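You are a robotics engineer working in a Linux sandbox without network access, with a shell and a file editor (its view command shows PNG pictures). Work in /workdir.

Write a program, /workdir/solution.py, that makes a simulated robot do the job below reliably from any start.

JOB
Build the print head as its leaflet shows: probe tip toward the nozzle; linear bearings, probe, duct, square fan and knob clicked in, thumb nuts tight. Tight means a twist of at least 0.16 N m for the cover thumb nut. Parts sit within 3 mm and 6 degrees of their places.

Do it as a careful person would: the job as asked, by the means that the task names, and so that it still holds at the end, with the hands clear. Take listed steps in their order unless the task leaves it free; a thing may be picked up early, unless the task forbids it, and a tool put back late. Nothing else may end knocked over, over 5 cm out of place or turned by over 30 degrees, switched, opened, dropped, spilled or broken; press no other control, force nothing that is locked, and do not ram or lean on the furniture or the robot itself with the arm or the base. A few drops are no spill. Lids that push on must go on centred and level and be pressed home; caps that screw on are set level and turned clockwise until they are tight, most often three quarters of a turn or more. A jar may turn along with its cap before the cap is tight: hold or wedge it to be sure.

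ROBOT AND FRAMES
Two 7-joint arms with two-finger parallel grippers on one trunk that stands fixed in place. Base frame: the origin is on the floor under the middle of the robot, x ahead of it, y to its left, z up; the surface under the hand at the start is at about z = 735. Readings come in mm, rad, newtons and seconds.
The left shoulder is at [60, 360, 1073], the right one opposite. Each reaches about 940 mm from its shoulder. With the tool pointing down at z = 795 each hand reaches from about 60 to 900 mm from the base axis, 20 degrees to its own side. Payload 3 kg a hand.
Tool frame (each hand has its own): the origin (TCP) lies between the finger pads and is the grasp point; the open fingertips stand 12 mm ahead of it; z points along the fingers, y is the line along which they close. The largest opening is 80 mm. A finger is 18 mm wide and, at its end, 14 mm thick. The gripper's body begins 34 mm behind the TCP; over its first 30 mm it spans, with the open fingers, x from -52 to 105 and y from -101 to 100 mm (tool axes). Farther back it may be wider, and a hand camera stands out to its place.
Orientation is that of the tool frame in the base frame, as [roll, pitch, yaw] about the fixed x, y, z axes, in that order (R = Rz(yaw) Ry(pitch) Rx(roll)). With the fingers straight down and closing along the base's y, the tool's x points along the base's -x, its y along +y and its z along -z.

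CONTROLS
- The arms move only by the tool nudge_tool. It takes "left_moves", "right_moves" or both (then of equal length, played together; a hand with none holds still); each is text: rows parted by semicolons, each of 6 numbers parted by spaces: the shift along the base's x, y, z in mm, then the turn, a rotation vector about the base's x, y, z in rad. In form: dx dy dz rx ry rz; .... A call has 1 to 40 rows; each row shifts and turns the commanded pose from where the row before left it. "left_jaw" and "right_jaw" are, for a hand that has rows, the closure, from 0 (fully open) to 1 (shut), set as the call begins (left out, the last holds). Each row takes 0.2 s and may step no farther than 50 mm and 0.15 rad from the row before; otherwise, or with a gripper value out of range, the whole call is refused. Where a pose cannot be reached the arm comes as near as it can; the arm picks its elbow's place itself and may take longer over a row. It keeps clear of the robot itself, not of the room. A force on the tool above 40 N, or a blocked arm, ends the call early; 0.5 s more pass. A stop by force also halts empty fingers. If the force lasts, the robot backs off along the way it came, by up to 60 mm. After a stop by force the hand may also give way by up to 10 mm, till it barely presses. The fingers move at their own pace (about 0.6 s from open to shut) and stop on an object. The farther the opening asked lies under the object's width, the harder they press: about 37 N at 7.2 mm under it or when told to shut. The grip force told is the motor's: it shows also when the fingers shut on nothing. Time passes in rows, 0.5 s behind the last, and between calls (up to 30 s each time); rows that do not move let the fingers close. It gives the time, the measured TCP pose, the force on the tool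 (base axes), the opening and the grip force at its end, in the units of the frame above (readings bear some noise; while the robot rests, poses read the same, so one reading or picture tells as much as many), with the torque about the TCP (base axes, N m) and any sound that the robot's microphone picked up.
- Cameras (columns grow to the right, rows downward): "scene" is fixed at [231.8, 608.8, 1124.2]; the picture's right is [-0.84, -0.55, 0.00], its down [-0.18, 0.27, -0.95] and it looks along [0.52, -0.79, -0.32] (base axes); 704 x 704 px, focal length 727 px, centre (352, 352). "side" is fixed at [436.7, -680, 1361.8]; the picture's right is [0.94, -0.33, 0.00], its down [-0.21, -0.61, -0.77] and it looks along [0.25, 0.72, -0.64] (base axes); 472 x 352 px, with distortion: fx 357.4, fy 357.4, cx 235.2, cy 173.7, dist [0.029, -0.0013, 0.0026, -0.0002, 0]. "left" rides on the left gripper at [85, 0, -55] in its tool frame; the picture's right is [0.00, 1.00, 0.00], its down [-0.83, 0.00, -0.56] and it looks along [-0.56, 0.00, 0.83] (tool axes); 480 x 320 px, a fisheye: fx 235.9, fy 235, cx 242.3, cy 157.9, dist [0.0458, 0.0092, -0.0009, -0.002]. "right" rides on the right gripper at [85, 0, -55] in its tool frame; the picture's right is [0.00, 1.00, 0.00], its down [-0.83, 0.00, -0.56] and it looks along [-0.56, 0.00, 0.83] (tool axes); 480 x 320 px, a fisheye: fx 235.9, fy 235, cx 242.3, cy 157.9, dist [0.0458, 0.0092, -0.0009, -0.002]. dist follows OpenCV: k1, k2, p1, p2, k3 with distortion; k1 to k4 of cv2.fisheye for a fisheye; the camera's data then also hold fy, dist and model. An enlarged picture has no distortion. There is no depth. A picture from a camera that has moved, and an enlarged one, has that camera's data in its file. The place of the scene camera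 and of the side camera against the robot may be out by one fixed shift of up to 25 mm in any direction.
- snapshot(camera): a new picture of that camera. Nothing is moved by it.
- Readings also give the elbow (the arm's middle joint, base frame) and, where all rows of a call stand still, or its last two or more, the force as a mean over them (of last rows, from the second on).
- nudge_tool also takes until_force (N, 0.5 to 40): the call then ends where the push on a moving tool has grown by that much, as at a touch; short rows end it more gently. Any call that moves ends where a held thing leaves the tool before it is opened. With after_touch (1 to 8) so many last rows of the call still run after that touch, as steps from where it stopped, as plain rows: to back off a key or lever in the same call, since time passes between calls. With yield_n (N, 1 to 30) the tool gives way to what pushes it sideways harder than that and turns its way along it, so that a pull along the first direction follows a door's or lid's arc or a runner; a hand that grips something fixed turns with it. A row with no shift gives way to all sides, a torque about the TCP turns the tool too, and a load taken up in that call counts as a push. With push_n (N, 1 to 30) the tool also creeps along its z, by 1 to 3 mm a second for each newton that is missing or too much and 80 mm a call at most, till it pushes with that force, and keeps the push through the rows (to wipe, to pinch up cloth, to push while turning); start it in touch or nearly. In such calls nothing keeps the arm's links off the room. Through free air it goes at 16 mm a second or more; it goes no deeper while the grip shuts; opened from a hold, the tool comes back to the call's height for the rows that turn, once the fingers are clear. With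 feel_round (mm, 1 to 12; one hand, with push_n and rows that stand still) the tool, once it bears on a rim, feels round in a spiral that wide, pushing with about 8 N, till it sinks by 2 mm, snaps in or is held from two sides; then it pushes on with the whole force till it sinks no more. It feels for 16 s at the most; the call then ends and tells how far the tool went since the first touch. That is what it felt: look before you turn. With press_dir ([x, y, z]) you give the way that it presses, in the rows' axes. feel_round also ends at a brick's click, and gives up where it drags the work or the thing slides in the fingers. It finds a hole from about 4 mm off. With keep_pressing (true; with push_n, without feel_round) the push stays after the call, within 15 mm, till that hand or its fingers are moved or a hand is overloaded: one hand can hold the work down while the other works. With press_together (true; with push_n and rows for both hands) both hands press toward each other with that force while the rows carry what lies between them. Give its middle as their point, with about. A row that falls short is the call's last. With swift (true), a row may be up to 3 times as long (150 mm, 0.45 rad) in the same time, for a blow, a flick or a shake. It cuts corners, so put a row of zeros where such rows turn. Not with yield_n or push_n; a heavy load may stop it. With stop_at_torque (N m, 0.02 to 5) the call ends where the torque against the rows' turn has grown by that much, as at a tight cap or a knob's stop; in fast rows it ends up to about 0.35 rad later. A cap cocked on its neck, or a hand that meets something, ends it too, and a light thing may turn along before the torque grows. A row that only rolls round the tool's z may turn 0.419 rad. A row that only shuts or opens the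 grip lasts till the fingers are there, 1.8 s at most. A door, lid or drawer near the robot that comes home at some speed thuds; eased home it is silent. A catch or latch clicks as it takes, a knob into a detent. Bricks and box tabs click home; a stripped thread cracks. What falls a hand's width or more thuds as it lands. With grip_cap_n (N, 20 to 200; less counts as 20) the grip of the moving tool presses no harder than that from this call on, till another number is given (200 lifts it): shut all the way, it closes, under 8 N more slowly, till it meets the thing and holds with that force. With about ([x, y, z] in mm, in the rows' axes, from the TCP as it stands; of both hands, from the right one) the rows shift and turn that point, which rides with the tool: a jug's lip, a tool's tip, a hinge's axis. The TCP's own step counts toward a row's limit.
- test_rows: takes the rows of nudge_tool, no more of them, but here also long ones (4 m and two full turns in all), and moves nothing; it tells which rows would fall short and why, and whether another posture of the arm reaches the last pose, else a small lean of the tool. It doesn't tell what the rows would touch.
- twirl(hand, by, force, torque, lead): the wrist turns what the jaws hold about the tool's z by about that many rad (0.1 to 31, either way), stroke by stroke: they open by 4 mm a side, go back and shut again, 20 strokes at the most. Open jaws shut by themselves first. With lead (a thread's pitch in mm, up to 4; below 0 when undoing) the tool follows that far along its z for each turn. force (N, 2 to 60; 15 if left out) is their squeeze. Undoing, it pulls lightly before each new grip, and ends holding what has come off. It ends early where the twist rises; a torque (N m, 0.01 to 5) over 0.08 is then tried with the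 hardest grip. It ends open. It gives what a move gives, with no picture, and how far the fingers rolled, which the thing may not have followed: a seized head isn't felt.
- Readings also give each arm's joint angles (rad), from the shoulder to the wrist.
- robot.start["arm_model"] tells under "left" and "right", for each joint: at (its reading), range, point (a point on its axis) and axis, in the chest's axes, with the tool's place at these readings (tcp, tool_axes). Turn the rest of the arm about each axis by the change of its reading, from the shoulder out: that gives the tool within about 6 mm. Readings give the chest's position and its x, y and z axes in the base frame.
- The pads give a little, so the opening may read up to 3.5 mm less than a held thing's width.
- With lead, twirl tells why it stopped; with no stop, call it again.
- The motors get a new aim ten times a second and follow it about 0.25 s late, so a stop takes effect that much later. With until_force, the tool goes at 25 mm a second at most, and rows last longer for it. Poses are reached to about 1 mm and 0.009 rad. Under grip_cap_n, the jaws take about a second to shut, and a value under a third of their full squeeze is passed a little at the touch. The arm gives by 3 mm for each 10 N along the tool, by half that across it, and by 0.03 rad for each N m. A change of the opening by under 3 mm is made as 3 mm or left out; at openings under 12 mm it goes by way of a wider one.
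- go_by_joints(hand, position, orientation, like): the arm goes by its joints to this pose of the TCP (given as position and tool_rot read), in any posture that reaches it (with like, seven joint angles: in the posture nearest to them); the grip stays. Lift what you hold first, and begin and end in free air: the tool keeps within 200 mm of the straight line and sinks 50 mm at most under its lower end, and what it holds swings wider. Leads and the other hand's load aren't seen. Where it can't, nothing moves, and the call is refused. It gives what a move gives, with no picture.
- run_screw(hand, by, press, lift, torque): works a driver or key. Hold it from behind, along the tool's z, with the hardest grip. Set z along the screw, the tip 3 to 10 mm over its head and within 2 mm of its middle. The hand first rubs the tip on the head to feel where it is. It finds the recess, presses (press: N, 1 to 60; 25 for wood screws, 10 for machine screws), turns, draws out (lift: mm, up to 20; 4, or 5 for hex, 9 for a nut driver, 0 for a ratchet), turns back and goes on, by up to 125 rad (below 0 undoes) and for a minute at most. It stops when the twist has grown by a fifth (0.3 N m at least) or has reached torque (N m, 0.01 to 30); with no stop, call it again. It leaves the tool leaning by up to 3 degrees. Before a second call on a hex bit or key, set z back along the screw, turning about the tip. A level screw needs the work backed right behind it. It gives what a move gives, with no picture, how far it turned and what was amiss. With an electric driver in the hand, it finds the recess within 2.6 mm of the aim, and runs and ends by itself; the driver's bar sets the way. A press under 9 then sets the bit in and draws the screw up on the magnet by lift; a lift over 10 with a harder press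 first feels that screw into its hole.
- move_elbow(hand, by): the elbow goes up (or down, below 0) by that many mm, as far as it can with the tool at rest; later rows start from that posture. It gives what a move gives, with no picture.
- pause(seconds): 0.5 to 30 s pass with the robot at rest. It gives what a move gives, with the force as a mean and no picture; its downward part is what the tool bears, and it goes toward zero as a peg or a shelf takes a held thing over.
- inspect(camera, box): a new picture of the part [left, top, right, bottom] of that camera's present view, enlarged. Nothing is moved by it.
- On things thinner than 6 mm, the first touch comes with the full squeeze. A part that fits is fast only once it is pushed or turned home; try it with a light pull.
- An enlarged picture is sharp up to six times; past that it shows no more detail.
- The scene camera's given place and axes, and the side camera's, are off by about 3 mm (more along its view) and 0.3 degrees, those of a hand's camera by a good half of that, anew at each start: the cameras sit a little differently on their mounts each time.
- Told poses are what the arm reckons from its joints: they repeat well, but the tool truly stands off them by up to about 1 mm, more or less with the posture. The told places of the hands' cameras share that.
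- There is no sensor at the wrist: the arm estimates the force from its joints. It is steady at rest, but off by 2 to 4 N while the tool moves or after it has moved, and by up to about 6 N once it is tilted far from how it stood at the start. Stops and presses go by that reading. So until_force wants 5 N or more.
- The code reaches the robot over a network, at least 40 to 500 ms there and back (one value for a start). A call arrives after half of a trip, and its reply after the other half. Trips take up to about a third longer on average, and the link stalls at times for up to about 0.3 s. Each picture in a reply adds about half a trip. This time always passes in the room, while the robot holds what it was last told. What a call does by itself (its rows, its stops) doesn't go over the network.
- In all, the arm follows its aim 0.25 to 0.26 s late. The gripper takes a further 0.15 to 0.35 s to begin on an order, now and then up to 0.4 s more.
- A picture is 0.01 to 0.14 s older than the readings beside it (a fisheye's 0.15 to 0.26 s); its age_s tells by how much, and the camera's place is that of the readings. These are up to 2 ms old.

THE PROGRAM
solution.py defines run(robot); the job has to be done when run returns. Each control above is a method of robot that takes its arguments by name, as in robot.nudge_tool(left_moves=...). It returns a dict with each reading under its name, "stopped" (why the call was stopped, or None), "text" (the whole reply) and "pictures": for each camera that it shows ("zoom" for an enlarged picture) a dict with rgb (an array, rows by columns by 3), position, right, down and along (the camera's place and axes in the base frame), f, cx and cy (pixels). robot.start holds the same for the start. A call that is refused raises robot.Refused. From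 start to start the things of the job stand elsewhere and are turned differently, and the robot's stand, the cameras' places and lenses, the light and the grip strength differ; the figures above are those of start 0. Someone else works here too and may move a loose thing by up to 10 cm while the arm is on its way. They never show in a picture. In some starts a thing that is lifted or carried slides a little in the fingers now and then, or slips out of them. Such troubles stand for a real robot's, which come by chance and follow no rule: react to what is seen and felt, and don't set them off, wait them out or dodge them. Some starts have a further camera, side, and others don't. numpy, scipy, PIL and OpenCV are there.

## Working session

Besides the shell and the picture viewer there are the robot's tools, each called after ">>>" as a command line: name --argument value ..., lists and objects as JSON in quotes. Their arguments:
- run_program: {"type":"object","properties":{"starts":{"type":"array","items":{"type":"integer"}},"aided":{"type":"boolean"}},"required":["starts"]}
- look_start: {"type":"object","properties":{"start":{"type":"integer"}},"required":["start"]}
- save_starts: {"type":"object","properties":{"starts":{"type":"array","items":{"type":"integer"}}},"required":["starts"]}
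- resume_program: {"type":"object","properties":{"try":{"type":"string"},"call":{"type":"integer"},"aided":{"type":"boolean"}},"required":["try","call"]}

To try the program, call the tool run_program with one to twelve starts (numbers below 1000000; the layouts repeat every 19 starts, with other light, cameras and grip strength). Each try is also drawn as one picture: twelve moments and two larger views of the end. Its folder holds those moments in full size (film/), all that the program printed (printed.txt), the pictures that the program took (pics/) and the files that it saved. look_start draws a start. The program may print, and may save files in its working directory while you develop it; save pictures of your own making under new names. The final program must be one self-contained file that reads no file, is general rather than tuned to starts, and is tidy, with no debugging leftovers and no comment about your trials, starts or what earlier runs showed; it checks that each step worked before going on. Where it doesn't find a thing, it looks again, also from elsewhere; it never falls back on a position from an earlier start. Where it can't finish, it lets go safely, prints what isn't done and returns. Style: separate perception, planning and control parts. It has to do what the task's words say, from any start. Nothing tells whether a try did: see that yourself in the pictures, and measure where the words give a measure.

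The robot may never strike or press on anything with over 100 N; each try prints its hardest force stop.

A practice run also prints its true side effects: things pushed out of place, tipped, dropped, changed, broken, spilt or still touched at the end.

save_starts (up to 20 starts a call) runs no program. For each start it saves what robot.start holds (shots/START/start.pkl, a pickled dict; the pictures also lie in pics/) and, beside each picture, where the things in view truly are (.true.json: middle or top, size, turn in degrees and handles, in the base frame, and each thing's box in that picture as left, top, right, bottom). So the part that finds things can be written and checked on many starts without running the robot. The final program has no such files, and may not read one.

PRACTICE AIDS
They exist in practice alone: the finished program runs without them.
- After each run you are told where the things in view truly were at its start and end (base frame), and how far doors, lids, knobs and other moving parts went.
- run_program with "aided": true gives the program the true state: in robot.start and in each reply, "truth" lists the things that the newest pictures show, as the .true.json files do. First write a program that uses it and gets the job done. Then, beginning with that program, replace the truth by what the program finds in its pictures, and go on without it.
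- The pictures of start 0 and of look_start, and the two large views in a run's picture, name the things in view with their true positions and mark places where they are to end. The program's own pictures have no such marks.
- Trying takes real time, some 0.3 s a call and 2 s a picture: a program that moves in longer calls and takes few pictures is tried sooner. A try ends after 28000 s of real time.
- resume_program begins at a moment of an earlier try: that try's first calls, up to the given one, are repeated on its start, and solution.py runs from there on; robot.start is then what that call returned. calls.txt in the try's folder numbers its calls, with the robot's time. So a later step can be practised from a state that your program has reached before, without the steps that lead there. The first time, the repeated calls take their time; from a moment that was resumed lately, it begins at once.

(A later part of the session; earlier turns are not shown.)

>>> run_program --starts '[89,90,91,92,93,94,95,96,97,98,99,100]'

```text
start 89: the program ran to its end; ended at 1292 s after 710 calls; force stops 0; side effects: none; picture: runs/036_start89/film.png
truly, at the start (base frame, mm): head carriage middle [779.0, -14.0, 767.0], turned -126.0 degrees; extruder motor middle [657.0, 244.0, 763.0], turned -165.0 degrees; extruder body middle [822.0, 228.0, 744.0], turned 171.0 degrees; drive gear middle [599.0, 287.0, 742.0], turned 95.0 degrees; idler wheel middle [557.0, 295.0, 740.0], turned -87.0 degrees; extruder cover middle [541.0, 167.0, 738.0], turned -170.0 degrees; hot end middle [711.0, 143.0, 743.0], turned 165.0 degrees; round blower middle [675.0, -234.0, 742.0], turned -24.0 degrees; cover thumb nut middle [619.0, 111.0, 741.0], turned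 -48.0 degrees; cover thumb nut middle [559.0, 72.0, 741.0], turned -149.0 degrees; feed knob middle [485.0, 97.0, 740.0], turned -116.0 degrees; square fan middle [633.0, -51.0, 740.0], turned -117.0 degrees; air duct middle [632.0, -156.0, 746.0], turned -68.0 degrees; bed probe middle [648.0, -332.0, 741.0], turned -137.0 degrees; linear bearing middle [560.0, -79.0, 742.0], turned -100.0 degrees; linear bearing middle [693.0, -297.0, 742.0], turned 77.0 degrees
truly, at the end (base frame, mm): head carriage middle [697.0, -4.0, 767.0], turned -154.0 degrees; extruder motor middle [714.0, -19.0, 769.0], turned -64.0 degrees; extruder body middle [714.0, -20.0, 774.0], turned -154.0 degrees; drive gear middle [714.0, -19.0, 774.0], turned -169.0 degrees; idler wheel middle [729.0, -12.0, 776.0], turned -130.0 degrees; extruder cover middle [714.0, -20.0, 786.0], turned 26.0 degrees; hot end middle [697.0, 33.0, 773.0], turned -153.0 degrees; round blower middle [652.0, 9.0, 748.0], turned -154.0 degrees; cover thumb nut middle [752.0, -1.0, 796.0], turned -72.0 degrees; cover thumb nut middle [677.0, -38.0, 796.0], turned 135.0 degrees; feed knob middle [714.0, -19.0, 796.0], turned -140.0 degrees; square fan middle [703.0, 21.0, 787.0], turned -154.0 degrees; air duct middle [656.0, 50.0, 753.0], turned -153.0 degrees; bed probe middle [727.0, 51.0, 755.0], turned -154.0 degrees; linear bearing middle [706.0, -70.0, 748.0], turned 26.0 degrees; linear bearing middle [759.0, -43.0, 748.0], turned 26.0 degrees
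140 Trying again: the bearing slid in the fingers
161 Trying again: the bearing did not go in as it was held
710 The print head is built.
real 2146 cpu 118

start 90: the program ran to its end; ended at 1038 s after 666 calls; force stops 0; side effects: none; picture: runs/036_start90/film.png
truly, at the start (base frame, mm): head carriage middle [553.0, -1.0, 767.0], turned 85.0 degrees; extruder motor middle [515.0, 274.0, 763.0], turned -41.0 degrees; extruder body middle [621.0, 179.0, 744.0], turned 11.0 degrees; drive gear middle [347.0, 142.0, 742.0], turned 32.0 degrees; idler wheel middle [480.0, 154.0, 740.0], turned 11.0 degrees; extruder cover middle [377.0, 248.0, 738.0], turned 119.0 degrees; hot end middle [641.0, -149.0, 743.0], turned -20.0 degrees; round blower middle [563.0, -296.0, 742.0], turned 146.0 degrees; cover thumb nut middle [532.0, 123.0, 741.0], turned -81.0 degrees; cover thumb nut middle [435.0, -142.0, 741.0], turned -179.0 degrees; feed knob middle [494.0, -128.0, 740.0], turned -161.0 degrees; square fan middle [414.0, 97.0, 740.0], turned -163.0 degrees; air duct middle [424.0, -28.0, 746.0], turned -126.0 degrees; bed probe middle [683.0, -270.0, 741.0], turned -43.0 degrees; linear bearing middle [402.0, 26.0, 742.0], turned -70.0 degrees; linear bearing middle [497.0, -172.0, 742.0], turned 16.0 degrees
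truly, at the end (base frame, mm): head carriage middle [559.0, -2.0, 767.0], turned 83.0 degrees; extruder motor middle [536.0, -7.0, 769.0], turned -97.0 degrees; extruder body middle [536.0, -7.0, 774.0], turned 83.0 degrees; drive gear middle [536.0, -7.0, 774.0], turned 114.0 degrees; idler wheel middle [534.0, -24.0, 776.0], turned 90.0 degrees; extruder cover middle [536.0, -7.0, 786.0], turned 83.0 degrees; hot end middle [589.0, -22.0, 773.0], turned 83.0 degrees; round blower middle [594.0, 29.0, 748.0], turned 83.0 degrees; cover thumb nut middle [541.0, 35.0, 796.0], turned -92.0 degrees; cover thumb nut middle [531.0, -49.0, 796.0], turned -83.0 degrees; feed knob middle [536.0, -7.0, 796.0], turned 82.0 degrees; square fan middle [577.0, -20.0, 787.0], turned 83.0 degrees; air duct middle [626.0, 3.0, 753.0], turned 83.0 degrees; bed probe middle [589.0, -57.0, 755.0], turned 83.0 degrees; linear bearing middle [492.0, -32.0, 748.0], turned 83.0 degrees; linear bearing middle [499.0, 28.0, 748.0], turned 83.0 degrees
163 Trying again: the duct is not where it was seen
350 Trying again: the cover slid in the fingers
666 The print head is built.
real 1862 cpu 93

start 91: the program ran to its end; ended at 949 s after 601 calls; force stops 0; side effects: none; picture: runs/036_start91/film.png
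truly, at the start (base frame, mm): head carriage middle [521.0, 14.0, 767.0], turned -87.0 degrees; extruder motor middle [466.0, 241.0, 763.0], turned -61.0 degrees; extruder body middle [564.0, 188.0, 744.0], turned 170.0 degrees; drive gear middle [372.0, 5.0, 742.0], turned 87.0 degrees; idler wheel middle [405.0, 116.0, 740.0], turned -88.0 degrees; extruder cover middle [369.0, 228.0, 738.0], turned 8.0 degrees; hot end middle [548.0, -202.0, 743.0], turned -22.0 degrees; round blower middle [575.0, -316.0, 742.0], turned 136.0 degrees; cover thumb nut middle [384.0, 54.0, 741.0], turned 63.0 degrees; cover thumb nut middle [355.0, 142.0, 741.0], turned -33.0 degrees; feed knob middle [703.0, 24.0, 740.0], turned -157.0 degrees; square fan middle [614.0, -198.0, 740.0], turned -112.0 degrees; air duct middle [466.0, -162.0, 746.0], turned -89.0 degrees; bed probe middle [525.0, -100.0, 741.0], turned -127.0 degrees; linear bearing middle [523.0, 132.0, 742.0], turned 18.0 degrees; linear bearing middle [381.0, -304.0, 742.0], turned 100.0 degrees
truly, at the end (base frame, mm): head carriage middle [515.0, 21.0, 767.0], turned -101.0 degrees; extruder motor middle [539.0, 24.0, 769.0], turned -11.0 degrees; extruder body middle [539.0, 24.0, 774.0], turned -101.0 degrees; drive gear middle [539.0, 24.0, 774.0], turned 126.0 degrees; extruder cover middle [538.0, 24.0, 786.0], turned 79.0 degrees; hot end middle [486.0, 42.0, 773.0], turned -100.0 degrees; round blower middle [478.0, -8.0, 748.0], turned -101.0 degrees; cover thumb nut middle [546.0, 66.0, 796.0], turned -49.0 degrees; cover thumb nut middle [531.0, -17.0, 796.0], turned 27.0 degrees; feed knob middle [539.0, 24.0, 796.0], turned 113.0 degrees; square fan middle [499.0, 40.0, 787.0], turned -11.0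 degrees; air duct middle [448.0, 20.0, 753.0], turned -101.0 degrees; bed probe middle [489.0, 77.0, 755.0], turned -100.0 degrees; linear bearing middle [584.0, 46.0, 748.0], turned 80.0 degrees; linear bearing middle [573.0, -13.0, 748.0], turned 79.0 degrees; cradle cheek middle [395.0, -600.0, 739.0], turned -87.0 degrees
601 The print head is built.
real 1824 cpu 89

start 92: the program ran to its end; ended at 1088 s after 625 calls; force stops 0; side effects: none; picture: runs/036_start92/film.png
truly, at the start (base frame, mm): head carriage middle [527.0, 85.0, 767.0], turned -101.0 degrees; extruder motor middle [672.0, 74.0, 763.0], turned 18.0 degrees; extruder body middle [609.0, 273.0, 744.0], turned 59.0 degrees; drive gear middle [371.0, 233.0, 742.0], turned 88.0 degrees; idler wheel middle [385.0, 326.0, 740.0], turned 3.0 degrees; extruder cover middle [479.0, 299.0, 738.0], turned -124.0 degrees; hot end middle [619.0, -58.0, 743.0], turned -49.0 degrees; round blower middle [570.0, -247.0, 742.0], turned -70.0 degrees; cover thumb nut middle [380.0, 93.0, 741.0], turned -159.0 degrees; cover thumb nut middle [398.0, 148.0, 741.0], turned 112.0 degrees; feed knob middle [503.0, 201.0, 740.0], turned -4.0 degrees; square fan middle [630.0, -163.0, 740.0], turned -151.0 degrees; air duct middle [475.0, -95.0, 746.0], turned -119.0 degrees; bed probe middle [477.0, -225.0, 741.0], turned -173.0 degrees; linear bearing middle [522.0, -106.0, 742.0], turned 58.0 degrees; linear bearing middle [416.0, 192.0, 742.0], turned -75.0 degrees
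truly, at the end (base frame, mm): head carriage middle [533.0, 88.0, 767.0], turned -111.0 degrees; extruder motor middle [556.0, 88.0, 769.0], turned 69.0 degrees; extruder body middle [556.0, 88.0, 774.0], turned -111.0 degrees; drive gear middle [556.0, 88.0, 774.0], turned -33.0 degrees; idler wheel middle [562.0, 104.0, 776.0], turned -88.0 degrees; extruder cover middle [556.0, 88.0, 786.0], turned -111.0 degrees; hot end middle [508.0, 115.0, 773.0], turned -111.0 degrees; round blower middle [491.0, 67.0, 748.0], turned -111.0 degrees; cover thumb nut middle [571.0, 127.0, 796.0], turned 78.0 degrees; cover thumb nut middle [541.0, 49.0, 796.0], turned 2.0 degrees; feed knob middle [556.0, 88.0, 796.0], turned 5.0 degrees; square fan middle [520.0, 110.0, 787.0], turned -21.0 degrees; air duct middle [466.0, 100.0, 753.0], turned -110.0 degrees; bed probe middle [518.0, 149.0, 755.0], turned -112.0 degrees; linear bearing middle [584.0, 45.0, 748.0], turned 69.0 degrees; linear bearing middle [605.0, 101.0, 748.0], turned 69.0 degrees
239 Trying again: the motor is not in its seat
625 The print head is built.
real 1979 cpu 128

start 93: the program ran to its end; ended at 984 s after 670 calls; force stops 0; side effects: none; picture: runs/036_start93/film.png
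truly, at the start (base frame, mm): head carriage middle [531.0, 10.0, 767.0], turned -106.0 degrees; extruder motor middle [395.0, -52.0, 763.0], turned -25.0 degrees; extruder body middle [613.0, 208.0, 744.0], turned -76.0 degrees; drive gear middle [604.0, 117.0, 742.0], turned 90.0 degrees; idler wheel middle [621.0, -181.0, 740.0], turned 31.0 degrees; extruder cover middle [398.0, 240.0, 738.0], turned 103.0 degrees; hot end middle [699.0, 67.0, 743.0], turned 72.0 degrees; round blower middle [539.0, -167.0, 742.0], turned -115.0 degrees; cover thumb nut middle [680.0, 9.0, 741.0], turned -173.0 degrees; cover thumb nut middle [399.0, 128.0, 741.0], turned 99.0 degrees; feed knob middle [462.0, -302.0, 740.0], turned -1.0 degrees; square fan middle [524.0, -330.0, 740.0], turned -59.0 degrees; air duct middle [464.0, -109.0, 746.0], turned -99.0 degrees; bed probe middle [339.0, -185.0, 741.0], turned -63.0 degrees; linear bearing middle [454.0, 125.0, 742.0], turned 56.0 degrees; linear bearing middle [574.0, -248.0, 742.0], turned 36.0 degrees
truly, at the end (base frame, mm): head carriage middle [539.0, 1.0, 767.0], turned -107.0 degrees; extruder motor middle [563.0, 2.0, 769.0], turned -107.0 degrees; extruder body middle [562.0, 2.0, 774.0], turned -107.0 degrees; drive gear middle [563.0, 2.0, 774.0], turned 81.0 degrees; idler wheel middle [567.0, 18.0, 776.0], turned 84.0 degrees; extruder cover middle [562.0, 2.0, 786.0], turned 72.0 degrees; hot end middle [512.0, 26.0, 773.0], turned -107.0 degrees; round blower middle [499.0, -23.0, 748.0], turned -107.0 degrees; cover thumb nut middle [550.0, -38.0, 796.0], turned 16.0 degrees; cover thumb nut middle [575.0, 42.0, 796.0], turned 118.0 degrees; feed knob middle [563.0, 2.0, 796.0], turned -68.0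 degrees; square fan middle [525.0, 22.0, 787.0], turned 163.0 degrees; air duct middle [472.0, 8.0, 753.0], turned -107.0 degrees; bed probe middle [520.0, 60.0, 755.0], turned -107.0 degrees; linear bearing middle [593.0, -39.0, 748.0], turned 73.0 degrees; linear bearing middle [610.0, 18.0, 748.0], turned 72.0 degrees
670 The print head is built.
real 1825 cpu 94

start 94: the program ran to its end; ended at 1197 s after 740 calls; force stops 0; side effects: none; picture: runs/036_start94/film.png
truly, at the start (base frame, mm): head carriage middle [626.0, 69.0, 767.0], turned 93.0 degrees; extruder motor middle [388.0, 284.0, 763.0], turned 46.0 degrees; extruder body middle [455.0, 172.0, 744.0], turned 50.0 degrees; drive gear middle [501.0, -22.0, 742.0], turned -118.0 degrees; idler wheel middle [348.0, 209.0, 740.0], turned 65.0 degrees; extruder cover middle [358.0, 131.0, 738.0], turned 113.0 degrees; hot end middle [687.0, 233.0, 743.0], turned -66.0 degrees; round blower middle [746.0, -170.0, 742.0], turned 62.0 degrees; cover thumb nut middle [516.0, 277.0, 741.0], turned 13.0 degrees; cover thumb nut middle [475.0, 86.0, 741.0], turned 116.0 degrees; feed knob middle [491.0, -79.0, 740.0], turned -122.0 degrees; square fan middle [442.0, -13.0, 740.0], turned 90.0 degrees; air duct middle [539.0, -41.0, 746.0], turned -98.0 degrees; bed probe middle [594.0, -111.0, 741.0], turned -11.0 degrees; linear bearing middle [644.0, -155.0, 742.0], turned -103.0 degrees; linear bearing middle [629.0, -202.0, 742.0], turned -92.0 degrees
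truly, at the end (base frame, mm): head carriage middle [645.0, 58.0, 767.0], turned 70.0 degrees; extruder motor middle [622.0, 58.0, 769.0], turned -110.0 degrees; extruder body middle [622.0, 58.0, 774.0], turned 71.0 degrees; drive gear middle [622.0, 58.0, 774.0], turned 164.0 degrees; idler wheel middle [616.0, 42.0, 776.0], turned 169.0 degrees; extruder cover middle [622.0, 58.0, 786.0], turned 71.0 degrees; hot end middle [671.0, 32.0, 773.0], turned 70.0 degrees; round blower middle [686.0, 80.0, 748.0], turned 70.0 degrees; cover thumb nut middle [636.0, 97.0, 796.0], turned -45.0 degrees; cover thumb nut middle [607.0, 18.0, 796.0], turned -25.0 degrees; feed knob middle [622.0, 58.0, 796.0], turned -101.0 degrees; square fan middle [658.0, 36.0, 787.0], turned 160.0 degrees; air duct middle [712.0, 48.0, 753.0], turned 71.0 degrees; bed probe middle [662.0, -2.0, 755.0], turned 70.0 degrees; linear bearing middle [593.0, 100.0, 748.0], turned -110.0 degrees; linear bearing middle [573.0, 43.0, 748.0], turned -110.0 degrees
184 Trying again: the right hand fell short
199 Trying again: the blower slid in the fingers
222 Trying again: the blower did not go in as it was held
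319 Trying again: the extruder body slipped out of the fingers
349 Trying again: the left hand stopped in row 6 (left hand): the held thing left the tool; the commanded pose is now the measured one
740 The print head is built.
real 2110 cpu 222

start 95: the program ran to its end; ended at 1273 s after 759 calls; force stops 0; side effects: none; picture: runs/036_start95/film.png
truly, at the start (base frame, mm): head carriage middle [772.0, -65.0, 767.0], turned -89.0 degrees; extruder motor middle [667.0, 136.0, 763.0], turned -132.0 degrees; extruder body middle [540.0, 48.0, 744.0], turned 159.0 degrees; drive gear middle [651.0, 78.0, 742.0], turned 97.0 degrees; idler wheel middle [573.0, 120.0, 740.0], turned 176.0 degrees; extruder cover middle [802.0, 244.0, 738.0], turned 32.0 degrees; hot end middle [536.0, -344.0, 743.0], turned -14.0 degrees; round blower middle [720.0, -280.0, 742.0], turned 45.0 degrees; cover thumb nut middle [651.0, -151.0, 741.0], turned 43.0 degrees; cover thumb nut middle [647.0, 243.0, 741.0], turned 88.0 degrees; feed knob middle [732.0, 81.0, 740.0], turned 45.0 degrees; square fan middle [716.0, -190.0, 740.0], turned 3.0 degrees; air duct middle [623.0, -67.0, 746.0], turned -85.0 degrees; bed probe middle [614.0, -318.0, 741.0], turned 33.0 degrees; linear bearing middle [625.0, -2.0, 742.0], turned -132.0 degrees; linear bearing middle [501.0, -62.0, 742.0], turned -1.0 degrees
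truly, at the end (base frame, mm): head carriage middle [674.0, -36.0, 767.0], turned -128.0 degrees; extruder motor middle [697.0, -44.0, 769.0], turned -128.0 degrees; extruder body middle [697.0, -43.0, 774.0], turned -129.0 degrees; drive gear middle [697.0, -44.0, 774.0], turned 51.0 degrees; idler wheel middle [707.0, -30.0, 776.0], turned -166.0 degrees; extruder cover middle [696.0, -44.0, 786.0], turned -129.0 degrees; hot end middle [659.0, -3.0, 773.0], turned -129.0 degrees; round blower middle [628.0, -44.0, 748.0], turned -128.0 degrees; cover thumb nut middle [670.0, -77.0, 796.0], turned -16.0 degrees; cover thumb nut middle [723.0, -11.0, 796.0], turned 41.0 degrees; feed knob middle [697.0, -44.0, 796.0], turned -13.0 degrees; square fan middle [669.0, -11.0, 787.0], turned 51.0 degrees; air duct middle [615.0, -5.0, 753.0], turned -128.0 degrees; bed probe middle [678.0, 26.0, 755.0], turned -128.0 degrees; linear bearing middle [747.0, -46.0, 748.0], turned -128.0 degrees; linear bearing middle [710.0, -93.0, 748.0], turned -129.0 degrees
143 Trying again: the bearing is not where it was seen
200 Trying again: the duct is not where it was seen
326 Trying again: the left hand stopped in row 2 (left hand): the held thing left the tool; the commanded pose is now the measured one
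434 Trying again: the cover slid in the fingers
759 The print head is built.
real 2090 cpu 165

start 96: the program ran to its end; ended at 1051 s after 636 calls; force stops 0; side effects: none; picture: runs/036_start96/film.png
truly, at the start (base frame, mm): head carriage middle [554.0, 3.0, 767.0], turned -166.0 degrees; extruder motor middle [562.0, 244.0, 763.0], turned 95.0 degrees; extruder body middle [725.0, 222.0, 744.0], turned 79.0 degrees; drive gear middle [675.0, -88.0, 742.0], turned -151.0 degrees; idler wheel middle [401.0, 45.0, 740.0], turned -19.0 degrees; extruder cover middle [444.0, 239.0, 738.0], turned 77.0 degrees; hot end middle [683.0, 86.0, 743.0], turned 16.0 degrees; round blower middle [636.0, -209.0, 742.0], turned -4.0 degrees; cover thumb nut middle [528.0, -123.0, 741.0], turned -118.0 degrees; cover thumb nut middle [436.0, -54.0, 741.0], turned -180.0 degrees; feed knob middle [619.0, 186.0, 740.0], turned -78.0 degrees; square fan middle [737.0, -208.0, 740.0], turned -74.0 degrees; air duct middle [624.0, -124.0, 746.0], turned -65.0 degrees; bed probe middle [570.0, -300.0, 741.0], turned -56.0 degrees; linear bearing middle [591.0, 125.0, 742.0], turned 124.0 degrees; linear bearing middle [741.0, 3.0, 742.0], turned 92.0 degrees
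truly, at the end (base frame, mm): head carriage middle [572.0, 21.0, 767.0], turned 148.0 degrees; extruder motor middle [567.0, -2.0, 769.0], turned 58.0 degrees; extruder body middle [566.0, -2.0, 774.0], turned 148.0 degrees; drive gear middle [567.0, -2.0, 774.0], turned -173.0 degrees; idler wheel middle [581.0, -10.0, 776.0], turned -22.0 degrees; extruder cover middle [567.0, -1.0, 786.0], turned -32.0 degrees; hot end middle [603.0, 41.0, 773.0], turned 148.0 degrees; round blower middle [558.0, 66.0, 748.0], turned 148.0 degrees; cover thumb nut middle [531.0, 21.0, 796.0], turned -152.0 degrees; cover thumb nut middle [602.0, -24.0, 796.0], turned 74.0 degrees; feed knob middle [567.0, -2.0, 796.0], turned -73.0 degrees; square fan middle [596.0, 30.0, 787.0], turned -32.0 degrees; air duct middle [596.0, 84.0, 753.0], turned 149.0 degrees; bed probe middle [634.0, 25.0, 755.0], turned 148.0 degrees; linear bearing middle [570.0, -52.0, 748.0], turned 148.0 degrees; linear bearing middle [519.0, -20.0, 748.0], turned 148.0 degrees
636 The print head is built.
real 1943 cpu 91

start 97: the program ran to its end; ended at 1006 s after 678 calls; force stops 0; side effects: none; picture: runs/036_start97/film.png
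truly, at the start (base frame, mm): head carriage middle [598.0, -91.0, 767.0], turned -89.0 degrees; extruder motor middle [720.0, -14.0, 763.0], turned 89.0 degrees; extruder body middle [601.0, 177.0, 744.0], turned 67.0 degrees; drive gear middle [416.0, 71.0, 742.0], turned -76.0 degrees; idler wheel middle [504.0, 12.0, 740.0], turned 134.0 degrees; extruder cover middle [442.0, 149.0, 738.0], turned 80.0 degrees; hot end middle [629.0, -227.0, 743.0], turned 47.0 degrees; round blower middle [588.0, -426.0, 742.0], turned -90.0 degrees; cover thumb nut middle [430.0, -48.0, 741.0], turned 96.0 degrees; cover thumb nut middle [568.0, 10.0, 741.0], turned 116.0 degrees; feed knob middle [487.0, -50.0, 740.0], turned -3.0 degrees; square fan middle [743.0, -259.0, 740.0], turned 139.0 degrees; air duct middle [544.0, -256.0, 746.0], turned -65.0 degrees; bed probe middle [630.0, -282.0, 741.0], turned -83.0 degrees; linear bearing middle [397.0, -392.0, 742.0], turned 20.0 degrees; linear bearing middle [397.0, -183.0, 743.0], turned 70.0 degrees
truly, at the end (base frame, mm): head carriage middle [605.0, -90.0, 767.0], turned -91.0 degrees; extruder motor middle [627.0, -82.0, 769.0], turned -1.0 degrees; extruder body middle [627.0, -83.0, 774.0], turned -91.0 degrees; drive gear middle [627.0, -82.0, 774.0], turned -37.0 degrees; idler wheel middle [627.0, -66.0, 776.0], turned -175.0 degrees; extruder cover middle [627.0, -83.0, 786.0], turned 89.0 degrees; hot end middle [572.0, -74.0, 773.0], turned -90.0 degrees; round blower middle [573.0, -124.0, 748.0], turned -91.0 degrees; cover thumb nut middle [627.0, -41.0, 796.0], turned 85.0 degrees; cover thumb nut middle [627.0, -125.0, 796.0], turned 24.0 degrees; feed knob middle [627.0, -82.0, 796.0], turned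 -4.0 degrees; square fan middle [585.0, -74.0, 787.0], turned 179.0 degrees; air duct middle [539.0, -103.0, 753.0], turned -91.0 degrees; bed probe middle [569.0, -39.0, 755.0], turned -91.0 degrees; linear bearing middle [668.0, -113.0, 748.0], turned 89.0 degrees; linear bearing middle [668.0, -53.0, 748.0], turned -90.0 degrees
85 Trying again: the probe slid in the fingers
678 The print head is built.
real 1838 cpu 96

start 98: the program ran to its end; ended at 995 s after 699 calls; force stops 0; side effects: none; picture: runs/036_start98/film.png
truly, at the start (base frame, mm): head carriage middle [512.0, -9.0, 767.0], turned -9.0 degrees; extruder motor middle [706.0, 107.0, 763.0], turned 159.0 degrees; extruder body middle [643.0, 238.0, 744.0], turned -82.0 degrees; drive gear middle [461.0, 212.0, 742.0], turned 27.0 degrees; idler wheel middle [550.0, -150.0, 740.0], turned -160.0 degrees; extruder cover middle [527.0, 197.0, 738.0], turned 119.0 degrees; hot end middle [676.0, 18.0, 743.0], turned -3.0 degrees; round blower middle [611.0, -307.0, 742.0], turned -21.0 degrees; cover thumb nut middle [391.0, 206.0, 741.0], turned 53.0 degrees; cover thumb nut middle [369.0, -69.0, 741.0], turned -125.0 degrees; feed knob middle [396.0, -123.0, 740.0], turned -140.0 degrees; square fan middle [696.0, -165.0, 740.0], turned 27.0 degrees; air duct middle [488.0, -207.0, 746.0], turned -70.0 degrees; bed probe middle [511.0, -343.0, 741.0], turned -164.0 degrees; linear bearing middle [627.0, -106.0, 742.0], turned -108.0 degrees; linear bearing middle [387.0, 63.0, 742.0], turned 145.0 degrees
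truly, at the end (base frame, mm): head carriage middle [515.0, -3.0, 767.0], turned -12.0 degrees; extruder motor middle [512.0, 20.0, 769.0], turned 168.0 degrees; extruder body middle [512.0, 20.0, 774.0], turned -12.0 degrees; drive gear middle [512.0, 20.0, 774.0], turned 4.0 degrees; idler wheel middle [495.0, 24.0, 776.0], turned 178.0 degrees; extruder cover middle [512.0, 20.0, 786.0], turned 168.0 degrees; hot end middle [493.0, -32.0, 773.0], turned -12.0 degrees; round blower middle [543.0, -41.0, 748.0], turned -12.0 degrees; cover thumb nut middle [471.0, 29.0, 796.0], turned -130.0 degrees; cover thumb nut middle [553.0, 11.0, 796.0], turned -98.0 degrees; feed knob middle [512.0, 20.0, 796.0], turned 129.0 degrees; square fan middle [496.0, -20.0, 787.0], turned 78.0 degrees; air duct middle [515.0, -71.0, 753.0], turned -11.0 degrees; bed probe middle [458.0, -28.0, 755.0], turned -12.0 degrees; linear bearing middle [550.0, 54.0, 748.0], turned -12.0 degrees; linear bearing middle [491.0, 66.0, 748.0], turned -12.0 degrees
276 Trying again: the hot end slid in the fingers
699 The print head is built.
real 1821 cpu 94

start 99: the program ran to its end; ended at 993 s after 639 calls; force stops 1, the hardest at 40 N; side effects: none; picture: runs/036_start99/film.png
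truly, at the start (base frame, mm): head carriage middle [484.0, -4.0, 767.0], turned -93.0 degrees; extruder motor middle [507.0, 172.0, 763.0], turned 69.0 degrees; extruder body middle [516.0, 261.0, 744.0], turned 164.0 degrees; drive gear middle [560.0, 123.0, 742.0], turned 178.0 degrees; idler wheel middle [354.0, 19.0, 740.0], turned 5.0 degrees; extruder cover middle [378.0, 221.0, 738.0], turned -46.0 degrees; hot end middle [622.0, -9.0, 743.0], turned 104.0 degrees; round blower middle [583.0, -194.0, 742.0], turned 97.0 degrees; cover thumb nut middle [607.0, 188.0, 741.0], turned 125.0 degrees; cover thumb nut middle [603.0, 77.0, 741.0], turned 120.0 degrees; feed knob middle [362.0, -314.0, 740.0], turned 47.0 degrees; square fan middle [504.0, -288.0, 740.0], turned 157.0 degrees; air duct middle [444.0, -146.0, 746.0], turned -62.0 degrees; bed probe middle [341.0, -84.0, 741.0], turned -109.0 degrees; linear bearing middle [298.0, -254.0, 742.0], turned -5.0 degrees; linear bearing middle [303.0, 30.0, 742.0], turned -54.0 degrees
truly, at the end (base frame, mm): head carriage middle [496.0, -1.0, 767.0], turned -110.0 degrees; extruder motor middle [520.0, -1.0, 769.0], turned 70.0 degrees; extruder body middle [519.0, -1.0, 774.0], turned -110.0 degrees; drive gear middle [520.0, -1.0, 774.0], turned 138.0 degrees; idler wheel middle [525.0, 15.0, 776.0], turned 70.0 degrees; extruder cover middle [519.0, -1.0, 786.0], turned -110.0 degrees; hot end middle [470.0, 25.0, 773.0], turned -109.0 degrees; round blower middle [455.0, -24.0, 748.0], turned -110.0 degrees; cover thumb nut middle [533.0, 39.0, 796.0], turned 45.0 degrees; cover thumb nut middle [505.0, -40.0, 796.0], turned 108.0 degrees; feed knob middle [520.0, -1.0, 796.0], turned -22.0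 degrees; square fan middle [482.0, 21.0, 787.0], turned -110.0 degrees; air duct middle [429.0, 9.0, 753.0], turned -110.0 degrees; bed probe middle [479.0, 59.0, 755.0], turned -110.0 degrees; linear bearing middle [548.0, -43.0, 748.0], turned -110.0 degrees; linear bearing middle [568.0, 13.0, 748.0], turned -110.0 degrees
146 Trying again: the bearing slid in the fingers
590 Trying again: the knob slid in the fingers
639 The print head is built.
real 1761 cpu 91

start 100: the program ran to its end; ended at 1056 s after 639 calls; force stops 0; side effects: none; picture: runs/036_start100/film.png
truly, at the start (base frame, mm): head carriage middle [542.0, 83.0, 767.0], turned -99.0 degrees; extruder motor middle [629.0, 269.0, 763.0], turned 138.0 degrees; extruder body middle [535.0, 238.0, 744.0], turned 107.0 degrees; drive gear middle [367.0, -10.0, 742.0], turned 65.0 degrees; idler wheel middle [641.0, -26.0, 740.0], turned -12.0 degrees; extruder cover middle [412.0, 294.0, 738.0], turned -60.0 degrees; hot end middle [507.0, -46.0, 743.0], turned 53.0 degrees; round blower middle [615.0, -79.0, 742.0], turned -83.0 degrees; cover thumb nut middle [388.0, 160.0, 741.0], turned 94.0 degrees; cover thumb nut middle [395.0, 36.0, 741.0], turned -117.0 degrees; feed knob middle [347.0, 132.0, 740.0], turned 97.0 degrees; square fan middle [560.0, -235.0, 740.0], turned 172.0 degrees; air duct middle [501.0, -114.0, 746.0], turned -70.0 degrees; bed probe middle [507.0, -196.0, 741.0], turned -177.0 degrees; linear bearing middle [634.0, -142.0, 742.0], turned 70.0 degrees; linear bearing middle [335.0, -60.0, 742.0], turned -25.0 degrees
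truly, at the end (base frame, mm): head carriage middle [544.0, 84.0, 767.0], turned -105.0 degrees; extruder motor middle [568.0, 86.0, 769.0], turned -15.0 degrees; extruder body middle [567.0, 86.0, 774.0], turned -105.0 degrees; drive gear middle [568.0, 86.0, 774.0], turned 120.0 degrees; idler wheel middle [572.0, 103.0, 776.0], turned 92.0 degrees; extruder cover middle [568.0, 86.0, 786.0], turned 75.0 degrees; hot end middle [517.0, 108.0, 773.0], turned -105.0 degrees; round blower middle [505.0, 58.0, 748.0], turned -105.0 degrees; cover thumb nut middle [557.0, 46.0, 796.0], turned -3.0 degrees; cover thumb nut middle [578.0, 127.0, 796.0], turned -94.0 degrees; feed knob middle [568.0, 86.0, 796.0], turned -169.0 degrees; square fan middle [529.0, 105.0, 787.0], turned -105.0 degrees; air duct middle [477.0, 88.0, 753.0], turned -104.0 degrees; bed probe middle [523.0, 143.0, 755.0], turned 76.0 degrees; linear bearing middle [615.0, 105.0, 748.0], turned 75.0 degrees; linear bearing middle [600.0, 47.0, 748.0], turned -105.0 degrees
78 Trying again: the probe is not where it was seen
639 The print head is built.
real 1923 cpu 92
```

```bash
cd /workdir; cp -r src src_036; ls; cd dev; python3 nuts3.py 036 | cut -c1-200 | head -80; cd ..; grep -H "passed its limit" runs/036_*/calls2.txt | cut -c1-170
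```

```text
__pycache__
data
dev
pics
runs
shots
solution.py
src
src_025
src_026
src_027
src_032
src_035
src_036
start0
36.81 n24 -0.007 +- 0.071
37.06 n24 -0.004 +- 0.067
37.31 n24 -0.013 +- 0.067
37.56 n24 0.024 +- 0.078
37.81 n24 0.086 +- 0.105
38.06 n24 0.191 +- 0.075
38.31 n25 0.257 +- 0.069
38.56 n20 0.236 +- 0.086
38.81 n9 0.251 +- 0.079
39.06 n2 0.313 +- 0.017
036_start92 base -0.02 sd 0.05 n 1 twist 0.22 push 3.9 Fz  9.3 grip 34 net 38.85 turn 7
036_start92 base -0.06 sd 0.07 n 5 twist 0.24 push 4.1 Fz  9.3 grip 34 net 38.98 turn 0
036_start94 base -0.13 sd 0.10 n 1 twist 0.26 push 4.7 Fz  9.6 grip 30 net 38.45 turn 2
036_start98 base -0.08 sd 0.08 n 5 twist 0.31 push 4.8 Fz 12.8 grip 32 net 38.73 turn 0
036_start91 base  0.08 sd 0.08 n 6 twist 0.21 push 4.9 Fz  9.7 grip 35 net 38.77 turn 12
036_start93 base -0.03 sd 0.05 n 5 twist 0.19 push 5.0 Fz  9.4 grip 37 net 38.48 turn 0
036_start99 base -0.04 sd 0.10 n 7 twist 0.18 push 5.3 Fz  9.5 grip 37 net 38.48 turn 15
036_start96 base  0.09 sd 0.08 n 6 twist 0.22 push 5.3 Fz 11.2 grip 41 net 38.54 turn 11
36_start100 base -0.06 sd 0.05 n 5 twist 0.28 push 5.3 Fz  9.0 grip 36 net 38.73 turn 0
036_start99 base -0.00 sd 0.09 n 5 twist 0.45 push 5.4 Fz  9.0 grip 37 net 38.46 turn 1
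036_start91 base  0.12 sd 0.08 n 5 twist 0.27 push 5.4 Fz 11.9 grip 35 net 38.48 turn 0
036_start94 base -0.17 sd 0.07 n13 twist 0.22 push 5.4 Fz  9.8 grip 30 net 39.37 turn 17
036_start98 base -0.02 sd 0.07 n 5 twist 0.30 push 5.6 Fz 12.2 grip 32 net 39.16 turn 0
36_start100 base -0.08 sd 0.05 n 6 twist 0.23 push 5.7 Fz  9.1 grip 35 net 38.65 turn 5
036_start90 base  0.01 sd 0.07 n 5 twist 0.30 push 5.7 Fz 10.6 grip 29 net 38.48 turn 0
036_start96 base  0.08 sd 0.07 n12 twist 0.16 push 5.8 Fz 11.9 grip 40 net 38.59 turn 32
036_start89 base -0.06 sd 0.09 n 6 twist 0.36 push 6.0 Fz 10.1 grip 34 net 38.32 turn 9
036_start89 base -0.09 sd 0.04 n 6 twist 0.30 push 6.1 Fz  8.4 grip 34 net 38.44 turn 16
036_start95 base  0.13 sd 0.07 n 1 twist 0.24 push 6.2 Fz  8.7 grip 37 net 38.61 turn 7
036_start95 base -0.07 sd 0.05 n 1 twist 0.33 push 6.3 Fz  9.4 grip 37 net 38.59 turn 8
036_start90 base  0.01 sd 0.05 n 5 twist 0.23 push 6.5 Fz 11.6 grip 29 net 38.48 turn -0
036_start97 base  0.03 sd 0.07 n 5 twist 0.16 push 7.1 Fz 14.5 grip 35 net 38.48 turn 0
036_start93 base -0.03 sd 0.07 n 5 twist 0.33 push 7.6 Fz 14.0 grip 36 net 38.73 turn 0
036_start97 base  0.01 sd 0.06 n 5 twist 0.33 push 8.3 Fz 14.7 grip 35 net 38.48 turn 0
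[0.01599866 0.17184918] [-0.0728689  39.05222045] -0.1635234653021833
runs/036_start99/calls2.txt:122 t216 nudge l {'l_force': 32.0, 't_moves': 26} [550.2, 28.6, 768.2] F [0.1, -0.5, 0.3] Mz -0.03 w 3.5 4.0 q [ 1.   0.7 -0.4 -2.9] | heard: 
```

```bash
cd /workdir; wc -l src/*.py; cat dev/build.sh
```

```text
   226 src/10_geometry.py
   255 src/20_kit.py
   319 src/30_view.py
   283 src/32_find.py
    78 src/34_bench.py
    94 src/40_reach.py
   325 src/42_plan.py
   171 src/50_arm.py
   164 src/55_hands.py
   480 src/60_build.py
  2395 total
#!/bin/bash
# usage: build.sh [extra dev files...]   (no args = clean final program)
cd /workdir; cat src/*.py "$@" > solution.py; python3 -m py_compile solution.py && cat src/*.py > dev/lib.py
```

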